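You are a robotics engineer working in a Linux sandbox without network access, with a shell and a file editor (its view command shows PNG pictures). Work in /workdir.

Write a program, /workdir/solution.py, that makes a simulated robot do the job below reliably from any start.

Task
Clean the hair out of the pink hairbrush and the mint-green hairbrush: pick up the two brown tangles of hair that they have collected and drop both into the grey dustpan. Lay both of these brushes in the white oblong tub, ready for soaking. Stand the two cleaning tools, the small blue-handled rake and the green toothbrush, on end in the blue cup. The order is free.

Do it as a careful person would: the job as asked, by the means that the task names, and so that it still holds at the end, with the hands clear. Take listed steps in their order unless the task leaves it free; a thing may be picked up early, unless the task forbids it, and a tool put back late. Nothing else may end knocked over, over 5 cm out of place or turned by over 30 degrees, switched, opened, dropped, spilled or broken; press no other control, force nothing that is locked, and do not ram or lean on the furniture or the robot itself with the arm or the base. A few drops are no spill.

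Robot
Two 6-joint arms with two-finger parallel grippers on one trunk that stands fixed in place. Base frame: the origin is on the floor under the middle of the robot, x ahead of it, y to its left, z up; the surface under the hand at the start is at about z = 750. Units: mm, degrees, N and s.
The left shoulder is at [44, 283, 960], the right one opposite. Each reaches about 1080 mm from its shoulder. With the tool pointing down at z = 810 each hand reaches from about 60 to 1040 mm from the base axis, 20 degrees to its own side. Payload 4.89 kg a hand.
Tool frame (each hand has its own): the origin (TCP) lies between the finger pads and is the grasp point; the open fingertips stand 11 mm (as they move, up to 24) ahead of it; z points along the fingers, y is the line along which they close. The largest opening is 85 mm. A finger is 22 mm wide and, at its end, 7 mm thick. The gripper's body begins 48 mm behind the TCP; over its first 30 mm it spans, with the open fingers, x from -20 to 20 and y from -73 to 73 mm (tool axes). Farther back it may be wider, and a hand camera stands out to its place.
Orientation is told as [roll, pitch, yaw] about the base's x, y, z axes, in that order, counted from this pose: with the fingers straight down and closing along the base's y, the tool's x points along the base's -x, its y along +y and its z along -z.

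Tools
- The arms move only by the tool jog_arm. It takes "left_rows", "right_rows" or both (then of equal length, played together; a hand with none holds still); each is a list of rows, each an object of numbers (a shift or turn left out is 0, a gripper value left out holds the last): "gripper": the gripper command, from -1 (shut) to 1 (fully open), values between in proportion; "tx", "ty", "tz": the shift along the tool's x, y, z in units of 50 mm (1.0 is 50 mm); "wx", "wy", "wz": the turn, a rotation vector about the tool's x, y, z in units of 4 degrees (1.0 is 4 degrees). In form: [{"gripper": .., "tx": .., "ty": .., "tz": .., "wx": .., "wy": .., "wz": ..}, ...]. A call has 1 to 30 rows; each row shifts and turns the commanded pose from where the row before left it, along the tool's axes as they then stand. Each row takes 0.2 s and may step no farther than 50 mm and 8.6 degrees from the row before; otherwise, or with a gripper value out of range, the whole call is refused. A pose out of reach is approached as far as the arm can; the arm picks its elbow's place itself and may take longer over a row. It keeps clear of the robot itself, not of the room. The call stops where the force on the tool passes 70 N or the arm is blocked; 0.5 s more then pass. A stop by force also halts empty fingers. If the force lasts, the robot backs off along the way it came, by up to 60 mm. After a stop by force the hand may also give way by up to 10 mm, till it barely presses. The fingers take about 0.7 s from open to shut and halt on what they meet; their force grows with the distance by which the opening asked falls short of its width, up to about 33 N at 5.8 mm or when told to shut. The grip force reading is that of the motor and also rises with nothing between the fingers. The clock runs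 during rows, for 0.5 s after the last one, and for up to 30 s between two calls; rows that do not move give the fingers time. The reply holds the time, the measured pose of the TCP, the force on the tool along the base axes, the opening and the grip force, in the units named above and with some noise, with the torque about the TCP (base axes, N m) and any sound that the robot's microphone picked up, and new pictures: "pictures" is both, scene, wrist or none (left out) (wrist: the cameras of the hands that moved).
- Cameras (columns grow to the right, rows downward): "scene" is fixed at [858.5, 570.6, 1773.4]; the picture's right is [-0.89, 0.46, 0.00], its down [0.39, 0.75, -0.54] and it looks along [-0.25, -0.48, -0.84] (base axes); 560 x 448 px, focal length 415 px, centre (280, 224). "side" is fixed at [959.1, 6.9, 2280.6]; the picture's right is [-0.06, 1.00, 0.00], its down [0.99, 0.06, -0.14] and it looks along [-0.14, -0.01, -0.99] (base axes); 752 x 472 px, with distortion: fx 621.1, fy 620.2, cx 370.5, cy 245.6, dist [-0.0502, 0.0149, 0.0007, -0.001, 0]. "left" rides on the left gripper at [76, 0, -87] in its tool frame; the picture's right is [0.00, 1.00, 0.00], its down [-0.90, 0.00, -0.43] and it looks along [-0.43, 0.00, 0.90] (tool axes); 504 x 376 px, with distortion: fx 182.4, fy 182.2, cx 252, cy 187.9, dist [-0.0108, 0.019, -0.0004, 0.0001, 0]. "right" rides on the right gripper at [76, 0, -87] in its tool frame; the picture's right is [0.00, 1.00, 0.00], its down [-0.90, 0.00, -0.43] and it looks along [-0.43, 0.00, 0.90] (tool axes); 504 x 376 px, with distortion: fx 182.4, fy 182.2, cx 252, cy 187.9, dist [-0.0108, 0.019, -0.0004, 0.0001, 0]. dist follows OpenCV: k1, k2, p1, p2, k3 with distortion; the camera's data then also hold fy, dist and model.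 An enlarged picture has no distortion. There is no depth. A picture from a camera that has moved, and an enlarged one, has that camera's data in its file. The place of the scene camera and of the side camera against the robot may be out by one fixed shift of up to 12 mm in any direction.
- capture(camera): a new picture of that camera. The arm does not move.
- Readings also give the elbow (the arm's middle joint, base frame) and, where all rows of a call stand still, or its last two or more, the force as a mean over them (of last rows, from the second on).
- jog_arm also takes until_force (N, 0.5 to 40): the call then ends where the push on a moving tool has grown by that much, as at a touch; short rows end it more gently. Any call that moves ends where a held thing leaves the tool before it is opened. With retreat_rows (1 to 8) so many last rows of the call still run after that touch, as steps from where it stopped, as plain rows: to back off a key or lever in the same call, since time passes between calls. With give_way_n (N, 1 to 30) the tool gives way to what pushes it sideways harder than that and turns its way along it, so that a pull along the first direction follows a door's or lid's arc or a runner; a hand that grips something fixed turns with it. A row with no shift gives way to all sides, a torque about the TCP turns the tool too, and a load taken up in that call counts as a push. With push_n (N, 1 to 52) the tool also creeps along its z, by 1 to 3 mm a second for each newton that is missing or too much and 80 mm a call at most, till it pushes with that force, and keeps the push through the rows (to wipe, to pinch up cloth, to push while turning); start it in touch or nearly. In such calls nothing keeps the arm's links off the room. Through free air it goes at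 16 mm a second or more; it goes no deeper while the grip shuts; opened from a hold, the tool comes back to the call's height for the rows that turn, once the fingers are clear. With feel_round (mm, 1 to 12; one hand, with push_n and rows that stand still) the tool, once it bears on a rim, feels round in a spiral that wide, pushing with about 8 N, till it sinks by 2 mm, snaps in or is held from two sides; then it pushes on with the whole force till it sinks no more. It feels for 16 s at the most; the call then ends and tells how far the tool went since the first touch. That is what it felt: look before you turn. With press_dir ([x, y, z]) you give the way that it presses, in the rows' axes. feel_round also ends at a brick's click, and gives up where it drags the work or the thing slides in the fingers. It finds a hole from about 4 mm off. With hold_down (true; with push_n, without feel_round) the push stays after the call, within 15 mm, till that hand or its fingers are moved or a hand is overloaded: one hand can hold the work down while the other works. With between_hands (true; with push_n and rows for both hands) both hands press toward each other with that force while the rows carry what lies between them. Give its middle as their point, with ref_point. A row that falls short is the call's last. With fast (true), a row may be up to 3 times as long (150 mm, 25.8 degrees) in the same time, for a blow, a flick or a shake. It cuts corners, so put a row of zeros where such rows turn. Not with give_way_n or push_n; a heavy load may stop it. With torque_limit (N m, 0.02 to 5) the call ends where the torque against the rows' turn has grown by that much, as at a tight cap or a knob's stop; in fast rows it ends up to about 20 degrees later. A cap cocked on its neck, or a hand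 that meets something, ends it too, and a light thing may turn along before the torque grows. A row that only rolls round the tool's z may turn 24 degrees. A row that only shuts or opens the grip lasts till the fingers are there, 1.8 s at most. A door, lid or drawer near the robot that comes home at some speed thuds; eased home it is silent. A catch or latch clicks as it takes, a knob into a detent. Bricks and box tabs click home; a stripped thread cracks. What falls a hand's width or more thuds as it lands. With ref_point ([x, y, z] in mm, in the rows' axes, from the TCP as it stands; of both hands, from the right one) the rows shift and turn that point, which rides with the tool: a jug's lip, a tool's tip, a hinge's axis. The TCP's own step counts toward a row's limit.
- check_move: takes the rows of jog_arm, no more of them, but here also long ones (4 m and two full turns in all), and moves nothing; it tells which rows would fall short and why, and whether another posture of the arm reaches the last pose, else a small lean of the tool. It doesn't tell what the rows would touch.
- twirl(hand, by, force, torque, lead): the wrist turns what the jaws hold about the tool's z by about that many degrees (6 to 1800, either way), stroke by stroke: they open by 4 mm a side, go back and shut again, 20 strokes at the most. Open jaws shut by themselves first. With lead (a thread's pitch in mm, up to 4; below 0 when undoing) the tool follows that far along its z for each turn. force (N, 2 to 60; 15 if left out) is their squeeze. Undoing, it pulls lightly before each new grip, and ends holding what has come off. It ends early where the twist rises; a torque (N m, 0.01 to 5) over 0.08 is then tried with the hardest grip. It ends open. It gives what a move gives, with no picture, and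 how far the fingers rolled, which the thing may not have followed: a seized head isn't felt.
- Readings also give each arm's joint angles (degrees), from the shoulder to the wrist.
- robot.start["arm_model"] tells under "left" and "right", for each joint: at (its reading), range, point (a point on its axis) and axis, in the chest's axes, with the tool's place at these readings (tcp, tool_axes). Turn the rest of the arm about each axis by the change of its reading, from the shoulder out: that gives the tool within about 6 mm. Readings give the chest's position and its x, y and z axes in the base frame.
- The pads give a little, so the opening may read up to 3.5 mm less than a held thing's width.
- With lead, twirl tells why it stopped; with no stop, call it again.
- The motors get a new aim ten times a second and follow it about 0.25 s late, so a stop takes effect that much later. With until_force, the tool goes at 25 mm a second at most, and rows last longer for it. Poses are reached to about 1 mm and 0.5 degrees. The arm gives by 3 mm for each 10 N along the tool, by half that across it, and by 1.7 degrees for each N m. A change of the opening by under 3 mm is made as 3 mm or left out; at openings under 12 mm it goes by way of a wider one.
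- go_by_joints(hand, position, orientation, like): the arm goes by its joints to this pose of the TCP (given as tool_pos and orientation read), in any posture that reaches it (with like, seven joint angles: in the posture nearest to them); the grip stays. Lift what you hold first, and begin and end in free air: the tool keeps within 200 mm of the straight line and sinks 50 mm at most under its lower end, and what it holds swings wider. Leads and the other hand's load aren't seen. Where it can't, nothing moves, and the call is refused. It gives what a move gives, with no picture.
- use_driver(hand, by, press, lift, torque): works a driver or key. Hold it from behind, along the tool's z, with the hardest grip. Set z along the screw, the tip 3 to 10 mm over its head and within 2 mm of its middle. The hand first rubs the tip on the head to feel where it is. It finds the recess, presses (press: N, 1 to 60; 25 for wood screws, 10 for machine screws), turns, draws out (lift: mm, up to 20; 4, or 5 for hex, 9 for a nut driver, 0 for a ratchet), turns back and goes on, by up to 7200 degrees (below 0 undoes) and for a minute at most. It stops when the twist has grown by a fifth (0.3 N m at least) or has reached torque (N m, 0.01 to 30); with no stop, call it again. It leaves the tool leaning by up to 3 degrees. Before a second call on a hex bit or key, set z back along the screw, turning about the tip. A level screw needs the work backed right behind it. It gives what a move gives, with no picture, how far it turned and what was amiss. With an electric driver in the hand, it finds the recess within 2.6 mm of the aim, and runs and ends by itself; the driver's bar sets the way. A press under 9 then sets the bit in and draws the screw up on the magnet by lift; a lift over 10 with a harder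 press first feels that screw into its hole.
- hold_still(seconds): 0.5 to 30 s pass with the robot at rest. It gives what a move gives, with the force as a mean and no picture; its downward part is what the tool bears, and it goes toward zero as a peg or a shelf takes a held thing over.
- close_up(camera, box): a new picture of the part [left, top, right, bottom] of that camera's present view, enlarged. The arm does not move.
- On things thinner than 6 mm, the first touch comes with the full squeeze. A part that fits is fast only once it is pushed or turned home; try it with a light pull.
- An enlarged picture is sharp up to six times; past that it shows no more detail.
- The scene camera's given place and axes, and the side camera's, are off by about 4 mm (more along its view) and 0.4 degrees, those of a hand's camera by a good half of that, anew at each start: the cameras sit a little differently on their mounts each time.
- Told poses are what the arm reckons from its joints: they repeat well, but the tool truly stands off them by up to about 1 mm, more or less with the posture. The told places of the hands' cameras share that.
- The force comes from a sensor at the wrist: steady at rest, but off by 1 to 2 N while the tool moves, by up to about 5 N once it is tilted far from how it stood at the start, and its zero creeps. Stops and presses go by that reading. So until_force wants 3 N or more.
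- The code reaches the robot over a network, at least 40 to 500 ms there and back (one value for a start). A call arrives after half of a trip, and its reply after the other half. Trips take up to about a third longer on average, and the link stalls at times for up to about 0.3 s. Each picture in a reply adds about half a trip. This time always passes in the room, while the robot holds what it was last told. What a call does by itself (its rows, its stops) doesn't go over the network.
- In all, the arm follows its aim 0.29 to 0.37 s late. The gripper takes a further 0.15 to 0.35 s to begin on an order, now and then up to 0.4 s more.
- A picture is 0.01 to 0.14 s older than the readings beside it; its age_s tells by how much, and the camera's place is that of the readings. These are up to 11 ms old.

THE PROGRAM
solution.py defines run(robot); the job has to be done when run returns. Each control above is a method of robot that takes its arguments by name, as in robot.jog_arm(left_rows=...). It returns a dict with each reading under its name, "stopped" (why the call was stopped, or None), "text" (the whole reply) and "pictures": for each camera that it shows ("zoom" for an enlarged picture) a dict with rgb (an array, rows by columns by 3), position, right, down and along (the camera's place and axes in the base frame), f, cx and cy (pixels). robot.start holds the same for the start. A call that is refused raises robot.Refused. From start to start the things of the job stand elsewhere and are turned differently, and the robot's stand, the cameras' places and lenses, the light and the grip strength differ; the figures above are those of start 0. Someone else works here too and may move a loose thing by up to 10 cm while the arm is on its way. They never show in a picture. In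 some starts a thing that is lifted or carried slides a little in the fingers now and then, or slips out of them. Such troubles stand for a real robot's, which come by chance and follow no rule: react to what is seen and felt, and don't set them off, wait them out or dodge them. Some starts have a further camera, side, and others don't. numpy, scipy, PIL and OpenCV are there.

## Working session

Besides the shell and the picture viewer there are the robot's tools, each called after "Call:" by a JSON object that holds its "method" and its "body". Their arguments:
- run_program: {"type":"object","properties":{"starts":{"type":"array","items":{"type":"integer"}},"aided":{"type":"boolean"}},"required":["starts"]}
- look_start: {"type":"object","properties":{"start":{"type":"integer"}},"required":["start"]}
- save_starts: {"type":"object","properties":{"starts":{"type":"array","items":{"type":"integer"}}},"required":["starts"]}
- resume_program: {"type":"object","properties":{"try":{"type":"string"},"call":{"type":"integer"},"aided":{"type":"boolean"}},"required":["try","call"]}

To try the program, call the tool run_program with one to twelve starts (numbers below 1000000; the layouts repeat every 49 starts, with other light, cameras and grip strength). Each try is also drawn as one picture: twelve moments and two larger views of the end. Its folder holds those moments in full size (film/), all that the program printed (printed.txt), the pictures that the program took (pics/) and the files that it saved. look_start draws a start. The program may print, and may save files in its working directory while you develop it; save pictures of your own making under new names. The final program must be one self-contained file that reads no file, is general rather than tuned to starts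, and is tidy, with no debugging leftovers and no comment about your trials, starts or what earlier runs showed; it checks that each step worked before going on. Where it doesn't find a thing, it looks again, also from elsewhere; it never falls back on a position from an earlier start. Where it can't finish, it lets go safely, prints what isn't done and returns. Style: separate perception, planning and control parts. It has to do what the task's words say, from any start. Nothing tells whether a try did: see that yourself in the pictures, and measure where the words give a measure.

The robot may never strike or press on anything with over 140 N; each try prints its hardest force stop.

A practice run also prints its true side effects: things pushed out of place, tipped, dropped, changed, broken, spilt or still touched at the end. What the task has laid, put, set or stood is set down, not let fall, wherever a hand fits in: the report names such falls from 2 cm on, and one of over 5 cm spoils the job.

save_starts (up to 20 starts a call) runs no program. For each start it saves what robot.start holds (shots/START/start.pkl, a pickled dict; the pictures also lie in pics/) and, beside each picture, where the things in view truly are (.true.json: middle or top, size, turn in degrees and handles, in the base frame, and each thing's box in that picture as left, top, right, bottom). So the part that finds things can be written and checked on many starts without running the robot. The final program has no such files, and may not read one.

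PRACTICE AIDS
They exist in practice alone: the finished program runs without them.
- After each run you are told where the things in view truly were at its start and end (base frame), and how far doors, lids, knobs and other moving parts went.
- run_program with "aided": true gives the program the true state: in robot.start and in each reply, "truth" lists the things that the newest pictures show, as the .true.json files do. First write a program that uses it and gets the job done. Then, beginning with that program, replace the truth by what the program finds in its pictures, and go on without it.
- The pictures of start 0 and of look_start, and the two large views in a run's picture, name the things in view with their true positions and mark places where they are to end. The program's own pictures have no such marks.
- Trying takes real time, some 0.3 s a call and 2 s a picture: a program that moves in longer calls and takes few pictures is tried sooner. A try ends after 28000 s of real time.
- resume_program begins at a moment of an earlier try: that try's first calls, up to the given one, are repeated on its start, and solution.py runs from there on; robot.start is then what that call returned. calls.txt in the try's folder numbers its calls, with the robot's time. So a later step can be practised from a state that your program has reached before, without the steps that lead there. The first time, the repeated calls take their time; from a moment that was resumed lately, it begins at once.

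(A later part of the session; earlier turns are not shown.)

```bash
cd /workdir && wc -l src/* && cat src/a_head.py src/b_perception.py
```

```text
  152 src/a_head.py
  442 src/b_perception.py
  439 src/c_planning.py
  385 src/d_control.py
 1418 total
"""Clean two hairbrushes, lay them in the tub and stand the cleaning tools in the cup.

Perception fits shape-and-colour models to the pictures of the hand cameras.
Planning chooses grasps, releases and paths with a kinematic and collision model.
Control carries the plans out, looks again before every touch and checks every step.
Lengths are in mm and angles in degrees; poses are 4 x 4 matrices in the base frame.
"""

import copy
import itertools
from collections import Counter, namedtuple

import cv2
import numpy as np
from scipy.spatial.transform import Rotation, Slerp

# =============================================================================
# The things of the job, and geometry
# =============================================================================

TABLE = 750.0
HANDS = ("left", "right")
PINK, MINT = "pink hairbrush", "mint hairbrush"
RAKE, TOOTHBRUSH = "rake", "toothbrush"
TUB, DUSTPAN, CUP = "tub", "dustpan", "cup"
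TANGLE, TANGLES = "hair tangle", 2
BRUSHES = (MINT, PINK)
TOOLS = (RAKE, TOOTHBRUSH)
RODS = BRUSHES + TOOLS
VESSELS = (TUB, DUSTPAN, CUP)

COUNTER_FRONT, COUNTER_BACK = -328.0, 395.0
TUB_FLOOR, TUB_HEIGHT = 3.0, 74.0
PAN_FLOOR = 3.0
CUP_FLOOR, CUP_HEIGHT = 7.0, 100.0
BRISTLE_HEIGHT = 29.0
UP = np.array([0.0, 0.0, 1.0])

# A thing's own frame has its origin on the table under its middle, and x along it:
# toward a brush's head, the dustpan's lip, and the end that a tool is to stand on.
# A rod is gripped at x = grip, where it is `width` wide and its axis is `height` up.
Rod = namedtuple("Rod", "half_length grip width height")
ROD = {PINK: Rod(112, -10, 22, 6), MINT: Rod(112, -10, 22, 6),
       RAKE: Rod(61, -47, 18, 6), TOOTHBRUSH: Rod(95, -9, 10, 4)}

# Each thing as boxes in its own frame: (x from, x to, y from, y to, top). The cup's is an eighth of its wall.
BRUSH_BOXES = [(-112, -40, -17, 17, 14), (-40, 10, -12, 12, 14), (10, 112, -24, 24, BRISTLE_HEIGHT)]
BOXES = {
    PINK: BRUSH_BOXES, MINT: BRUSH_BOXES,
    RAKE: [(-61, 19, -9, 9, 12), (19, 61, -19, 19, 14)],
    TOOTHBRUSH: [(-95, -60, -7, 7, 17), (-60, 95, -7, 7, 11)],
    CUP: [(31, 37, -15, 15, CUP_HEIGHT)],
    TUB: [(-135, 135, 70, 76, TUB_HEIGHT), (-135, 135, -76, -70, TUB_HEIGHT),
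          (129, 135, -76, 76, TUB_HEIGHT), (-135, -129, -76, 76, TUB_HEIGHT),
          (-130, 130, 65, 72, 35), (-130, 130, -72, -65, 35), (124, 130, -72, 72, 35), (-130, -124, -72, 72, 35)],
    DUSTPAN: [(-171, -40, -13, 13, 64), (-43, -26, -123, 123, 55), (-43, 60, 117, 123, 55),
              (-43, 60, -123, -117, 55), (60, 150, 117, 123, 36), (60, 150, -123, -117, 36)],
}


def shift(*offset):
    """The translation by a vector, or by three numbers."""
    pose = np.eye(4)
    pose[:3, 3] = np.ravel(offset)
    return pose


def turn(axis, degrees):
    """Rotations about x, y or z; `degrees` may be an array."""
    angle = np.radians(degrees)
    i, j = {"x": (1, 2), "y": (2, 0), "z": (0, 1)}[axis]
    pose = np.zeros(np.shape(angle) + (4, 4)) + np.eye(4)
    pose[..., i, i] = pose[..., j, j] = np.cos(angle)
    pose[..., j, i] = np.sin(angle)
    pose[..., i, j] = -np.sin(angle)
    return pose


DOWN = turn("y", 180)


def flat(x, y, yaw=0.0, z=TABLE):
    """The pose of a thing that rests level at this place."""
    pose = turn("z", yaw)
    pose[..., 0, 3], pose[..., 1, 3], pose[..., 2, 3] = x, y, z
    return pose


def moved(pose, offset):
    result = np.array(pose)
    result[..., :3, 3] += offset
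    return result


def carry(pose, points):
    """Points (n x 3) of a pose's own frame, in the outer frame."""
    return np.asarray(points, float) @ np.swapaxes(pose[..., :3, :3], -1, -2) + pose[..., None, :3, 3]


def spot(pose, *point):
    return carry(pose, np.reshape(point, (1, 3)))[..., 0, :]


def inverse(pose):
    return np.linalg.inv(pose)


def yaw_of(pose):
    return np.degrees(np.arctan2(pose[..., 1, 0], pose[..., 0, 0]))


def gap(a, b):
    return np.linalg.norm(a[..., :3, 3] - b[..., :3, 3], axis=-1)


def twist(a, b):
    """The angle between the orientations of two poses."""
    trace = np.sum(a[..., :3, :3] * b[..., :3, :3], axis=(-1, -2))
    return np.degrees(np.arccos(np.clip((trace - 1) / 2, -1, 1)))


def unit(vector):
    return vector / (np.linalg.norm(vector, axis=-1, keepdims=True) + 1e-9)


def ramp(value, zero, one):
    return np.clip((value - zero) / (one - zero), 0, 1)


def lattice(*axes):
    return np.array(list(itertools.product(*axes)), float)


def fingertip(opening):
    """How far the fingertips stand ahead of the TCP at this opening."""
    return np.sqrt(57.5 ** 2 - (opening / 2 - 5.7) ** 2) - 33.0


def gripper_spheres(opening):
    """Spheres (x, y, z, radius), in the tool frame, that fill the fingers and the palm."""
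    inner, tip = opening / 2, fingertip(opening)
    finger = [(x, inner + 4, tip - back, 4) for x in (-7, 0, 7) for back in (4, 12, 20)]
    finger += [(x, inner + 7, tip - 28, 7) for x in (-5, 5)]
    finger += [(x, inner + out, tip - back, 8) for x in (-10, 10) for out, back in ((9, 43), (17, 45))]
    knuckle = np.array([inner + 25, tip - 52])
    crank = np.array([56 + 0.09 * opening, -64 - 0.27 * opening])
    finger += [(x, *at, 9) for x in (-8, 8) for at in np.linspace(knuckle, crank, 5)]
    finger += [(x, *at, 9) for x in (-11, 11) for at in np.linspace([inner + 8, tip - 45], [13, -77], 5)[1:]]
    finger += [(0, 42, -78, 16)]
    finger = np.array(finger)
    return np.vstack([finger, finger * [1, -1, 1, 1], [(0, -18, -88, 28), (0, 18, -88, 28)]])


# =============================================================================
# Perception
# =============================================================================

class View:
    """One picture, as per-pixel evidence of colours and edges, with its camera's geometry."""

    def __init__(self, picture, tool=None, opening=None):
        self.position = np.array(picture["position"], float)
        self.axes = np.array([picture["right"], picture["down"], picture["along"]], float)
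        self.focal = np.array([picture["f"], picture.get("fy", picture["f"])], float)
        self.centre = np.array([picture["cx"], picture["cy"]], float) - 0.5
        self.distortion = np.array(picture.get("dist", np.zeros(5)), float)
        rgb = np.asarray(picture["rgb"], np.float32)
        self.rays = self._rays(*rgb.shape[:2])
        seen = self._clear_of_fingers(rgb.shape[:2], tool, opening)
        evidence = {**self._colours(rgb, seen > 0), **self._edges(rgb), "seen": seen}
        self.maps = {name: (value * seen).astype(np.float32) for name, value in evidence.items()}

    def _rays(self, rows, columns):
        pixels = np.dstack(np.meshgrid(np.arange(columns), np.arange(rows)))
        bent = (pixels - self.centre) / self.focal
        radii = np.linspace(1e-6, 2.0, 400)
        scales = self._swell(radii ** 2)
        straight = bent / np.interp(np.linalg.norm(bent, axis=2), radii * scales, scales)[..., None]
        return (straight @ self.axes[:2] + self.axes[2]).astype(np.float32)

    def _swell(self, square):
        k1, k2, _, _, k3 = self.distortion
        return 1 + square * (k1 + square * (k2 + square * k3))

    def _clear_of_fingers(self, shape, tool, opening):
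        seen = np.ones(shape, np.float32)
        if tool is not None:
            spheres = gripper_spheres(opening)
            shell = unit(lattice(*[(-1, 0, 1)] * 3))
            for centre, radius in zip(carry(tool, spheres[:, :3]), spheres[:, 3]):
                cv2.fillConvexPoly(seen, self._silhouette(centre + shell * (radius + 2.5)), 0)
        return seen

    @staticmethod
    def _colours(rgb, seen):
        """Soft colour classes from red and blue against green, with the colour cast taken out."""
        smooth = cv2.GaussianBlur(rgb, (0, 0), 1.0)
        lit = smooth[seen & (smooth[..., 1] >= np.percentile(smooth[..., 1][seen], 35))] + 1
        level = np.log(smooth / np.median(lit / lit[:, 1:2], axis=0) + 4)
        red, blue = level[..., 0] - level[..., 1], level[..., 2] - level[..., 1]
        pale = ramp(smooth[..., 1] / np.median(lit[:, 1]), 0.25, 0.45)
        return {
            "pink": ramp(red, 0.05, 0.12) * ramp(blue, 0.08, 0.03) * ramp(blue, -0.20, -0.12) * pale,
            "mint": ramp(red, -0.025, -0.06) * ramp(red, -0.22, -0.15) * ramp(np.abs(blue), 0.11, 0.06) * pale,
            "green": ramp(np.maximum(red, blue), -0.08, -0.28),
            "steel": ramp(red, -0.10, -0.32) * ramp(blue, 0.02, 0.08) * ramp(red + blue, 0.0, -0.06),
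            "navy": ramp(blue, 0.12, 0.35) * ramp(red, 0.08, 0.02) * ramp(red + blue, -0.06, 0.02),
            "brown": (ramp(red - blue, 0.14, 0.30) * ramp(blue + 0.55 * red, 0.0, -0.05)
                      * ramp(blue + 2.5 * red, -0.05, 0.03)),
            "light": ramp(level[..., 1] - cv2.blur(level[..., 1], (81, 81)), -0.3, 0.1),
        }

    def _edges(self, rgb):
        """Edge strength times the cosine and sine of twice the edge normal's heading."""
        grey = np.log(cv2.GaussianBlur(rgb.mean(axis=2), (0, 0), 0.7) + 25)
        down, right = np.gradient(grey)
        strength = right ** 2 + down ** 2
        strength /= strength + 0.022 ** 2
        plane = np.cross(self.rays, right[..., None] * self.axes[1] - down[..., None] * self.axes[0])
        heading = 2 * np.arctan2(plane[..., 1], plane[..., 0])
        maps = {"cos": strength * np.cos(heading), "sin": strength * np.sin(heading), "rough": strength}
        return {name: cv2.GaussianBlur(value, (0, 0), 1.0) for name, value in maps.items()}

    def without(self, name, pose):
        """This view less the part that a rod at this pose hides."""
        clear = np.ones(self.rays.shape[:2], np.float32)
        for x0, x1, y0, y1, top in BOXES[name]:
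            corners = carry(pose, lattice((x0 - 3, x1 + 3), (y0 - 2, y1 + 2), (0, top)))
            cv2.fillConvexPoly(clear, self._silhouette(corners), 0)
        view = copy.copy(self)
        view.maps = {evidence: value * clear for evidence, value in self.maps.items()}
        return view

    def _silhouette(self, points):
        return cv2.convexHull(self.project(points).clip(-5000, 5000).astype(np.int32))

    def project(self, points):
        local = (points - self.position) @ self.axes.T
        straight = (local[..., :2] / np.maximum(local[..., 2:], 1.0)).clip(-3, 3)
        bent = straight * self._swell(np.sum(straight ** 2, axis=-1, keepdims=True))
        return (bent * self.focal + self.centre).astype(np.float32)

    def sample(self, name, pixels):
        return cv2.remap(self.maps[name], pixels, None, cv2.INTER_LINEAR)

    def on_level(self, rays, z):
        """Where rays from the camera meet the level plane at this height."""
        return self.position + rays * (z - self.position[2]) / np.minimum(rays[..., 2:], -1e-3)


Cue = namedtuple("Cue", "evidence points weight tangents", defaults=[None])


def trace(corners, spacing):
    """Evenly spaced points along a line of (x, y, z) corners, with its direction at each."""
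    corners = np.array(corners, float)
    length = np.r_[0, np.cumsum(np.linalg.norm(np.diff(corners, axis=0), axis=1))]
    stations = np.linspace(0, length[-1], max(2, int(length[-1] / spacing)) + 1)
    ends = np.column_stack([np.interp(stations, length, column) for column in corners.T])
    return (ends[1:] + ends[:-1]) / 2, unit(np.diff(ends, axis=0))


def outline(profile, z):
    """The closed outline of a part that is given as (x, half width) pairs."""
    side = [(x, half, z) for x, half in profile]
    return side + [(x, -half, z) for x, half in reversed(profile)] + side[:1]


def ring(radius, z):
    angles = np.linspace(2 * np.pi, 0, 25)
    return np.column_stack([radius * np.cos(angles), radius * np.sin(angles), np.full(25, z)])


def edge(corners, weight, spacing=8):
    points, tangents = trace(corners, spacing)
    return [Cue("edge", points, weight, tangents)]


def edge_pair(corners, weight, spacing=8):
    return edge(corners, weight, spacing) + edge(np.multiply(corners, (1, -1, 1)), weight, spacing)


def patch(colour, corners, weight, spacing=6):
    """The colour is to be found just inside the outline, and not outside it."""
    points, tangents = trace(corners, spacing)
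    outward = np.resize([1.5, 4.0], len(points))[:, None] * np.cross(UP, tangents)
    return [Cue(colour, points - outward, weight), Cue(colour, points + outward, -weight)]


def brush_cues(colour):
    handle = outline([(-112, 5), (-108, 12), (-100, 16), (-85, 17.5), (-68, 17), (-50, 15), (-30, 12)], 7)
    neck = [(-30, 12, 7), (-10, 10.5, 7), (1, 10.5, 7), (8, 12, 7), (21, 17, 7)]
    head = range(48, 105, 8)
    return (patch(colour, handle, 0.4, 7) + edge(handle, 0.25, 10) + edge_pair(neck, 0.05)
            + [Cue(colour, lattice((-36, -33, 3, 6, 14), (-4, 4), [12]), 0.25),
               Cue(colour, lattice((-29, -26, -15, -4, -1), (-4, 4), [12]), -0.25),
               Cue(colour, lattice(head, (-10, 0, 10), [13]), 0.15),
               Cue(colour, np.vstack([lattice(head, (-29, 29), [13]), lattice([118], range(-9, 10, 3), [9])]), -0.15),
               Cue("rough", lattice(range(35, 110, 18), (-14, 14), [18]), 0.1)])


def toothbrush_cues():
    handle = outline([(0, 5.5), (20, 7), (45, 7.5), (71, 7)], 6)
    neck = [(0, 5.5, 4), (-52, 3.3, 3), (-64, 6.5, 3), (-92, 6.5, 3)]
    butt = [(70, 7, 5), (90, 6, 4), (95, 0, 4), (90, -6, 4), (70, -7, 5)]
    return patch("green", handle, 0.7, 3) + edge_pair(neck, 0.15) + edge(butt, 0.1)


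def rake_cues():
    tines = [edge([(22, 7 * side, 8), (52, 15 * side, 9)], 0.04) for side in (-1, -0.5, 0, 0.5, 1)]
    return sum(tines, patch("steel", outline([(-61, 9), (19, 9)], 7), 1.0, 3))


def tub_cues():
    rim = [(-133, 54), (-131, 63), (-122, 72), (-113, 74), (113, 74), (122, 72), (131, 63), (133, 54)]
    return edge(outline(rim, TUB_HEIGHT), 1.4, 10)


def dustpan_cues():
    wall = [(-38, 120, 52), (40, 120, 42), (165, 120, 6)]
    grip = [(-160, 11, 54), (-45, 10, 48)]
    return (edge([(128, -118, 3), (128, 118, 3)], 0.3, 14) + edge([(172, -118, 0), (172, 118, 0)], 0.2, 14)
            + edge([(-40, -118, 52), (-40, 118, 52)], 0.25, 14)
            + edge_pair(wall, 0.12, 14) + edge_pair(grip, 0.12, 14)
            + [Cue("edge", lattice([-32], range(-100, 101, 20), [50]), 0.2, np.tile([0.0, 1.0, 0.0], (11, 1))),
               Cue("light", lattice([115], range(-90, 91, 30), [3]), 0.2),
               Cue("light", lattice([150], range(-90, 91, 30), [3]), -0.2)])


def cup_cues():
    return (edge(ring(36, CUP_HEIGHT), 0.2)
            + [Cue("navy", ring(radius, z)[1:], weight)
               for radius, z, weight in ((35.5, CUP_HEIGHT, 0.35), (32, CUP_HEIGHT, 0.2), (31, 50, 0.15), (26.5, 2, 0.3))])


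MODELS = {PINK: brush_cues("pink"), MINT: brush_cues("mint"), TOOTHBRUSH: toothbrush_cues(), RAKE: rake_cues(),
          TUB: tub_cues(), DUSTPAN: dustpan_cues(), CUP: cup_cues()}
HEADINGS = {TUB: np.arange(0, 180, 3), DUSTPAN: np.arange(0, 360, 3), CUP: [0]}
WORK_AREA = (np.array([150.0, -700.0]), np.array([1250.0, 750.0]))


def match(views, cues, poses, least_seen=0.7):
    """How well the cues fit the pictures at each of the poses; about 1 for a clear fit."""
    found, seen = np.zeros(len(poses)), np.zeros(len(poses))
    for cue in cues:
        points = carry(poses, cue.points)
        value = looks = 0
        for view in views:
            pixels = view.project(points)
            looks = looks + view.sample("seen", pixels)
            if cue.evidence == "edge":
                normals = np.cross(points - view.position, cue.tangents @ np.swapaxes(poses[:, :3, :3], 1, 2))
                heading = 2 * np.arctan2(normals[..., 1], normals[..., 0])
                value = value + np.cos(heading) * view.sample("cos", pixels) + np.sin(heading) * view.sample("sin", pixels)
            else:
                value = value + view.sample(cue.evidence, pixels)
        found += cue.weight * np.mean(value / np.maximum(looks, 1), axis=1)
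        seen += abs(cue.weight) * np.mean(np.minimum(looks, 1), axis=1)
    return found / np.maximum(seen / sum(abs(cue.weight) for cue in cues), least_seen)


def mosaic(views, name, low, high, z, step):
    """One kind of evidence on a level grid, averaged over the views; indexed by x, then y."""
    xs, ys = np.meshgrid(np.arange(low[0], high[0], step), np.arange(low[1], high[1], step), indexing="ij")
    points = np.dstack([xs, ys, np.full(xs.shape, z)])
    value = looks = 0
    for view in views:
        pixels = view.project(points)
        value, looks = value + view.sample(name, pixels), looks + view.sample("seen", pixels)
    return value / np.maximum(looks, 1)


def sweep(views, name, low, high, count=4, step=4.0, border=55):
    """The most promising level poses of a thing with its middle in a rectangle of the table."""
    layers = {}

    def layer(evidence, z):
        key = evidence, 8 * round(z / 8)
        if key not in layers:
            grid = mosaic(views, evidence, low - border * step, high + border * step, TABLE + key[1], step)
            layers[key] = cv2.GaussianBlur(grid, (0, 0), 0.7)
        return layers[key]

    size = np.array(layer("seen", 0).shape) - 2 * border
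    peaks = []
    for yaw in HEADINGS.get(name, np.arange(0, 360, 5)):
        total = np.zeros(size, np.float32)
        for cue in MODELS[name]:
            points = carry(turn("z", yaw), cue.points)
            weights = {cue.evidence: np.ones(len(points))}
            if cue.evidence == "edge":
                heading = 2 * (np.arctan2(cue.tangents[:, 1], cue.tangents[:, 0]) + np.radians(yaw + 90))
                weights = {"cos": np.cos(heading), "sin": np.sin(heading)}
            cells = np.round(points[:, :2] / step).astype(int) + border
            for evidence, shares in weights.items():
                for (i, j), z, share in zip(cells, points[:, 2], shares * cue.weight / len(points)):
                    cv2.scaleAdd(layer(evidence, z)[i:i + size[0], j:j + size[1]], share, total, total)
        cell = np.unravel_index(np.argmax(total), total.shape)
        peaks.append((total[cell], flat(*(low + step * np.array(cell)), yaw)))
    chosen = []
    for _, pose in sorted(peaks, key=lambda peak: -peak[0]):
        if all(gap(pose, other) > 25 or twist(pose, other) > 25 for other in chosen):
            chosen.append(pose)
    return chosen[:count]


def climb(score, steps, rounds=14):
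    """The small change, with its score, that a pattern search from zero finds best."""
    pattern = lattice(*[(0, -1, 1, -2, 2)] * len(steps)) * steps
    best = np.zeros(len(steps))
    for _ in range(rounds):
        scores = score(best + pattern)
        best = best + pattern[np.argmax(scores)]
        pattern = pattern * 0.8
    return best, scores.max()


def settle(views, name, pose):
    """The level pose near this one that fits best, and its score."""
    start = np.array([pose[0, 3], pose[1, 3], yaw_of(pose)])
    change, score = climb(lambda changes: match(views, MODELS[name], flat(*(start + changes).T, pose[2, 3])),
                          (1.5, 1.5, 1.2), rounds=10)
    return flat(*(start + change), pose[2, 3]), score


def locate(views, name, near=None, radius=140.0):
    """The best-fitting level pose of a thing and its score, near a pose or anywhere."""
    low, high = WORK_AREA if near is None else (near[:2, 3] - radius, near[:2, 3] + radius)
    return max((settle(views, name, pose) for pose in sweep(views, name, low, high)), key=lambda fit: fit[1])


def locate_counter(views):
    """The counter's frame: its origin is on the seam of the two tops, x points at the wall."""
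    across = range(-300, 501, 40)
    cues = [Cue("light", lattice([15, 25], across, [0]), 0.5), Cue("light", lattice([-25, -35], across, [0]), -0.5)]
    for x, weight in ((0, 0.4), (COUNTER_BACK, 0.3), (COUNTER_FRONT, 0.2)):
        cues += edge([(x, -300, 0), (x, 500, 0)], weight, 25)
    poses = flat(*lattice(range(350, 950, 2), [0], range(-10, 11)).T)
    scores = match(views, cues, poses)
    return poses[np.argmax(scores)], scores.max()


def fit_in_hand(view, name, tool, held):
    """A rod's pose in the tool frame, allowing for a slide or a swing between the pads, and its score."""
    pivot = shift(spot(held, ROD[name].grip, 0, ROD[name].height))

    def slid(changes):
        along, swing, aside = changes.T
        return pivot @ turn("y", swing) @ inverse(pivot) @ held @ flat(along, aside, 0 * along, 0)

    def score(changes):
        doubt = np.abs(changes) @ (0.001, 0.002, 0.002)
        return match([view], MODELS[name], tool @ slid(changes), least_seen=0.4) - doubt

    change, best = climb(score, (4.0, 4.0, 1.0))
    return slid(change[None])[0], best


def brown_blobs(view):
    """The mean ray and the area on the table (mm^2) of each patch of hair in a picture."""
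    brown = view.maps["brown"]
    depth = (view.position[2] - TABLE - 20) / np.maximum(-view.rays[..., 2], 1e-3)
    area = brown * depth ** 2 / np.prod(view.focal) / np.linalg.norm(view.rays, axis=2)
    spread = 3.0 * view.focal[0] / (view.position[2] - TABLE)
    count, labels = cv2.connectedComponents((cv2.GaussianBlur(brown, (0, 0), spread) > 0.25).astype(np.uint8))
    blobs = []
    for label in range(1, count):
        inside = labels == label
        size = area[inside].sum()
        if 90 < size < 2600:
            blobs.append((np.average(view.rays[inside], axis=0, weights=area[inside]), size))
    return blobs


def hair_at(view, point):
    """Whether hair is seen within a fingertip's width of a point."""
    near = np.linalg.norm(np.cross(unit(view.rays), point - view.position), axis=2) < 20
    return view.maps["brown"][near].sum() > 4


def standing_pose(view, name, cup):
    """The pose of a tool that leans in the cup, or None where its handle is not seen there."""
    rim = spot(cup, 0, 0, CUP_HEIGHT)
    over_cup = np.linalg.norm(np.cross(unit(view.rays), rim - view.position), axis=2) < 52
    colour = view.maps["steel" if name == RAKE else "green"] * over_cup
    colour[colour < 0.5] = 0
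    if colour.sum() * ((rim - view.position) @ view.axes[2]) ** 2 / np.prod(view.focal) < 70:
        return None
    sight = unit(np.tensordot(colour, view.rays, 2))
    rod = ROD[name]
    poses = (cup @ turn("z", np.arange(0, 360, 15)) @ shift(-17, 0, CUP_FLOOR) @ turn("y", 116)
             @ shift(-rod.half_length, 0, -rod.height))
    handle = carry(poses, lattice(range(-60, 19, 4) if name == RAKE else range(0, 70, 4), [0], [rod.height]))
    through = np.linalg.norm(view.on_level(handle - view.position, rim[2]) - rim, axis=2) < 35
    shown = (through | (handle[..., 2] > rim[2]))[..., None]
    return poses[np.argmax(unit(np.sum((handle - view.position) * shown, axis=1)) @ sight)]


Tangle = namedtuple("Tangle", "point support")


class Scene:
    """Where everything is believed to be."""

    LEAST_SCORE = {PINK: 0.4, MINT: 0.38, RAKE: 0.4, TOOTHBRUSH: 0.5, TUB: 0.6, DUSTPAN: 0.62, CUP: 0.7}

    def __init__(self):
        self.counter = None
        self.poses = {}
        self.standing = {}
        self.tangles = []

    def survey(self, views):
        """Find everything anew in pictures that cover the counter."""
        counter, score = locate_counter(views)
        if score > 0.4:
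            self.counter = counter
        self.poses = {}
        for name in VESSELS + RODS:
            self.find(views, name)
        self.tangles = []
        if self.counter is not None:
            self.find_tangles(views)

    def find(self, views, name, near=None):
        """Update one thing from pictures; tell whether it was seen."""
        pose, score = locate(views, name, near)
        if score < self.LEAST_SCORE[name] or name in TOOLS and self._seen_in_cup(views, name, pose):
            return False
        self.poses[name] = pose
        self.standing.pop(name, None)
        return True

    def _seen_in_cup(self, views, name, pose):
        """Whether what looks like a lying tool is seen by way of the cup's mouth."""
        if CUP not in self.poses:
            return False
        view = max(views, key=lambda each: match([each], MODELS[name], pose[None])[0])
        sight = unit(spot(pose, MODELS[name][0].points.mean(axis=0)) - view.position)
        return np.linalg.norm(np.cross(sight, spot(self.poses[CUP], 0, 0, CUP_HEIGHT) - view.position)) < 50

    def still_lies(self, view, name):
        """Whether a rod still lies flat, about where it was, in a view that may show only a part of it."""
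        pose = self.poses[name]
        nudged = pose @ flat(*lattice(range(-12, 13, 3), range(-18, 19, 2), range(-12, 13, 2)).T, 0)
        return match([view], MODELS[name], nudged, least_seen=0.3).max() > self.LEAST_SCORE[name]

    def find_tangles(self, views, near=None, radius=160.0):
        """Update the tangles, all of them or those round a point; return the ones seen."""
        def in_range(tangle):
            return near is None or np.linalg.norm(tangle.point[:2] - near[:2]) < radius

        sightings = [(unit(ray)[2], self._tangle_on(view, ray)) for view in views for ray, _ in brown_blobs(view)]
        found = []
        for _, tangle in sorted(sightings, key=lambda sighting: sighting[0]):
            if (in_range(tangle) and self.on_counter(tangle.point, -60)
                    and all(np.linalg.norm(tangle.point - other.point) > 40 for other in found)):
                found.append(tangle)
        others = [tangle for tangle in self.tangles if not in_range(tangle)]
        self.tangles = sorted(others + found, key=lambda each: (each.support is None, abs(each.point[1])))[:TANGLES]
        return found

    def _tangle_on(self, view, ray):
        """The tangle seen along a ray, put on the highest thing that the ray meets."""
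        supports = ((MINT, 44, (5, 120), 32), (PINK, 32, (15, 120), 26),
                    (TUB, 10, (-125, 125), 65), (DUSTPAN, 10, (-40, 172), 120))
        for name, height, (back, front), half_width in supports:
            if name in self.poses:
                point = view.on_level(ray, self.poses[name][2, 3] + height)
                x, y, _ = spot(inverse(self.poses[name]), point)
                if back < x < front and abs(y) < half_width:
                    return Tangle(point, name)
        return Tangle(view.on_level(ray, TABLE + 7), None)

    def on_counter(self, points, margin):
        local = (points - self.counter[:3, 3]) @ self.counter[:3, :3]
        return ((local[..., 0] > COUNTER_FRONT + margin) & (local[..., 0] < COUNTER_BACK - margin)
                & (np.abs(local[..., 1]) < 580 - margin))

    def within(self, vessel, points):
        """Whether all the points lie over the floor of the tub or of the dustpan."""
        if vessel not in self.poses:
            return False
        middle, half = {TUB: ((0, 0), (132, 73)), DUSTPAN: ((42, 0), (84, 122))}[vessel]
        return bool(np.all(np.abs(carry(inverse(self.poses[vessel]), points)[:, :2] - middle) < half))

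    def loose_tangles(self):
        return [tangle for tangle in self.tangles if not self.within(DUSTPAN, [tangle.point])]

    def is_home(self, name):
        if name in TOOLS:
            return name in self.standing
        return name in self.poses and self.within(TUB, carry(self.poses[name], [(-108, 0, 0), (108, 0, 0)]))
```

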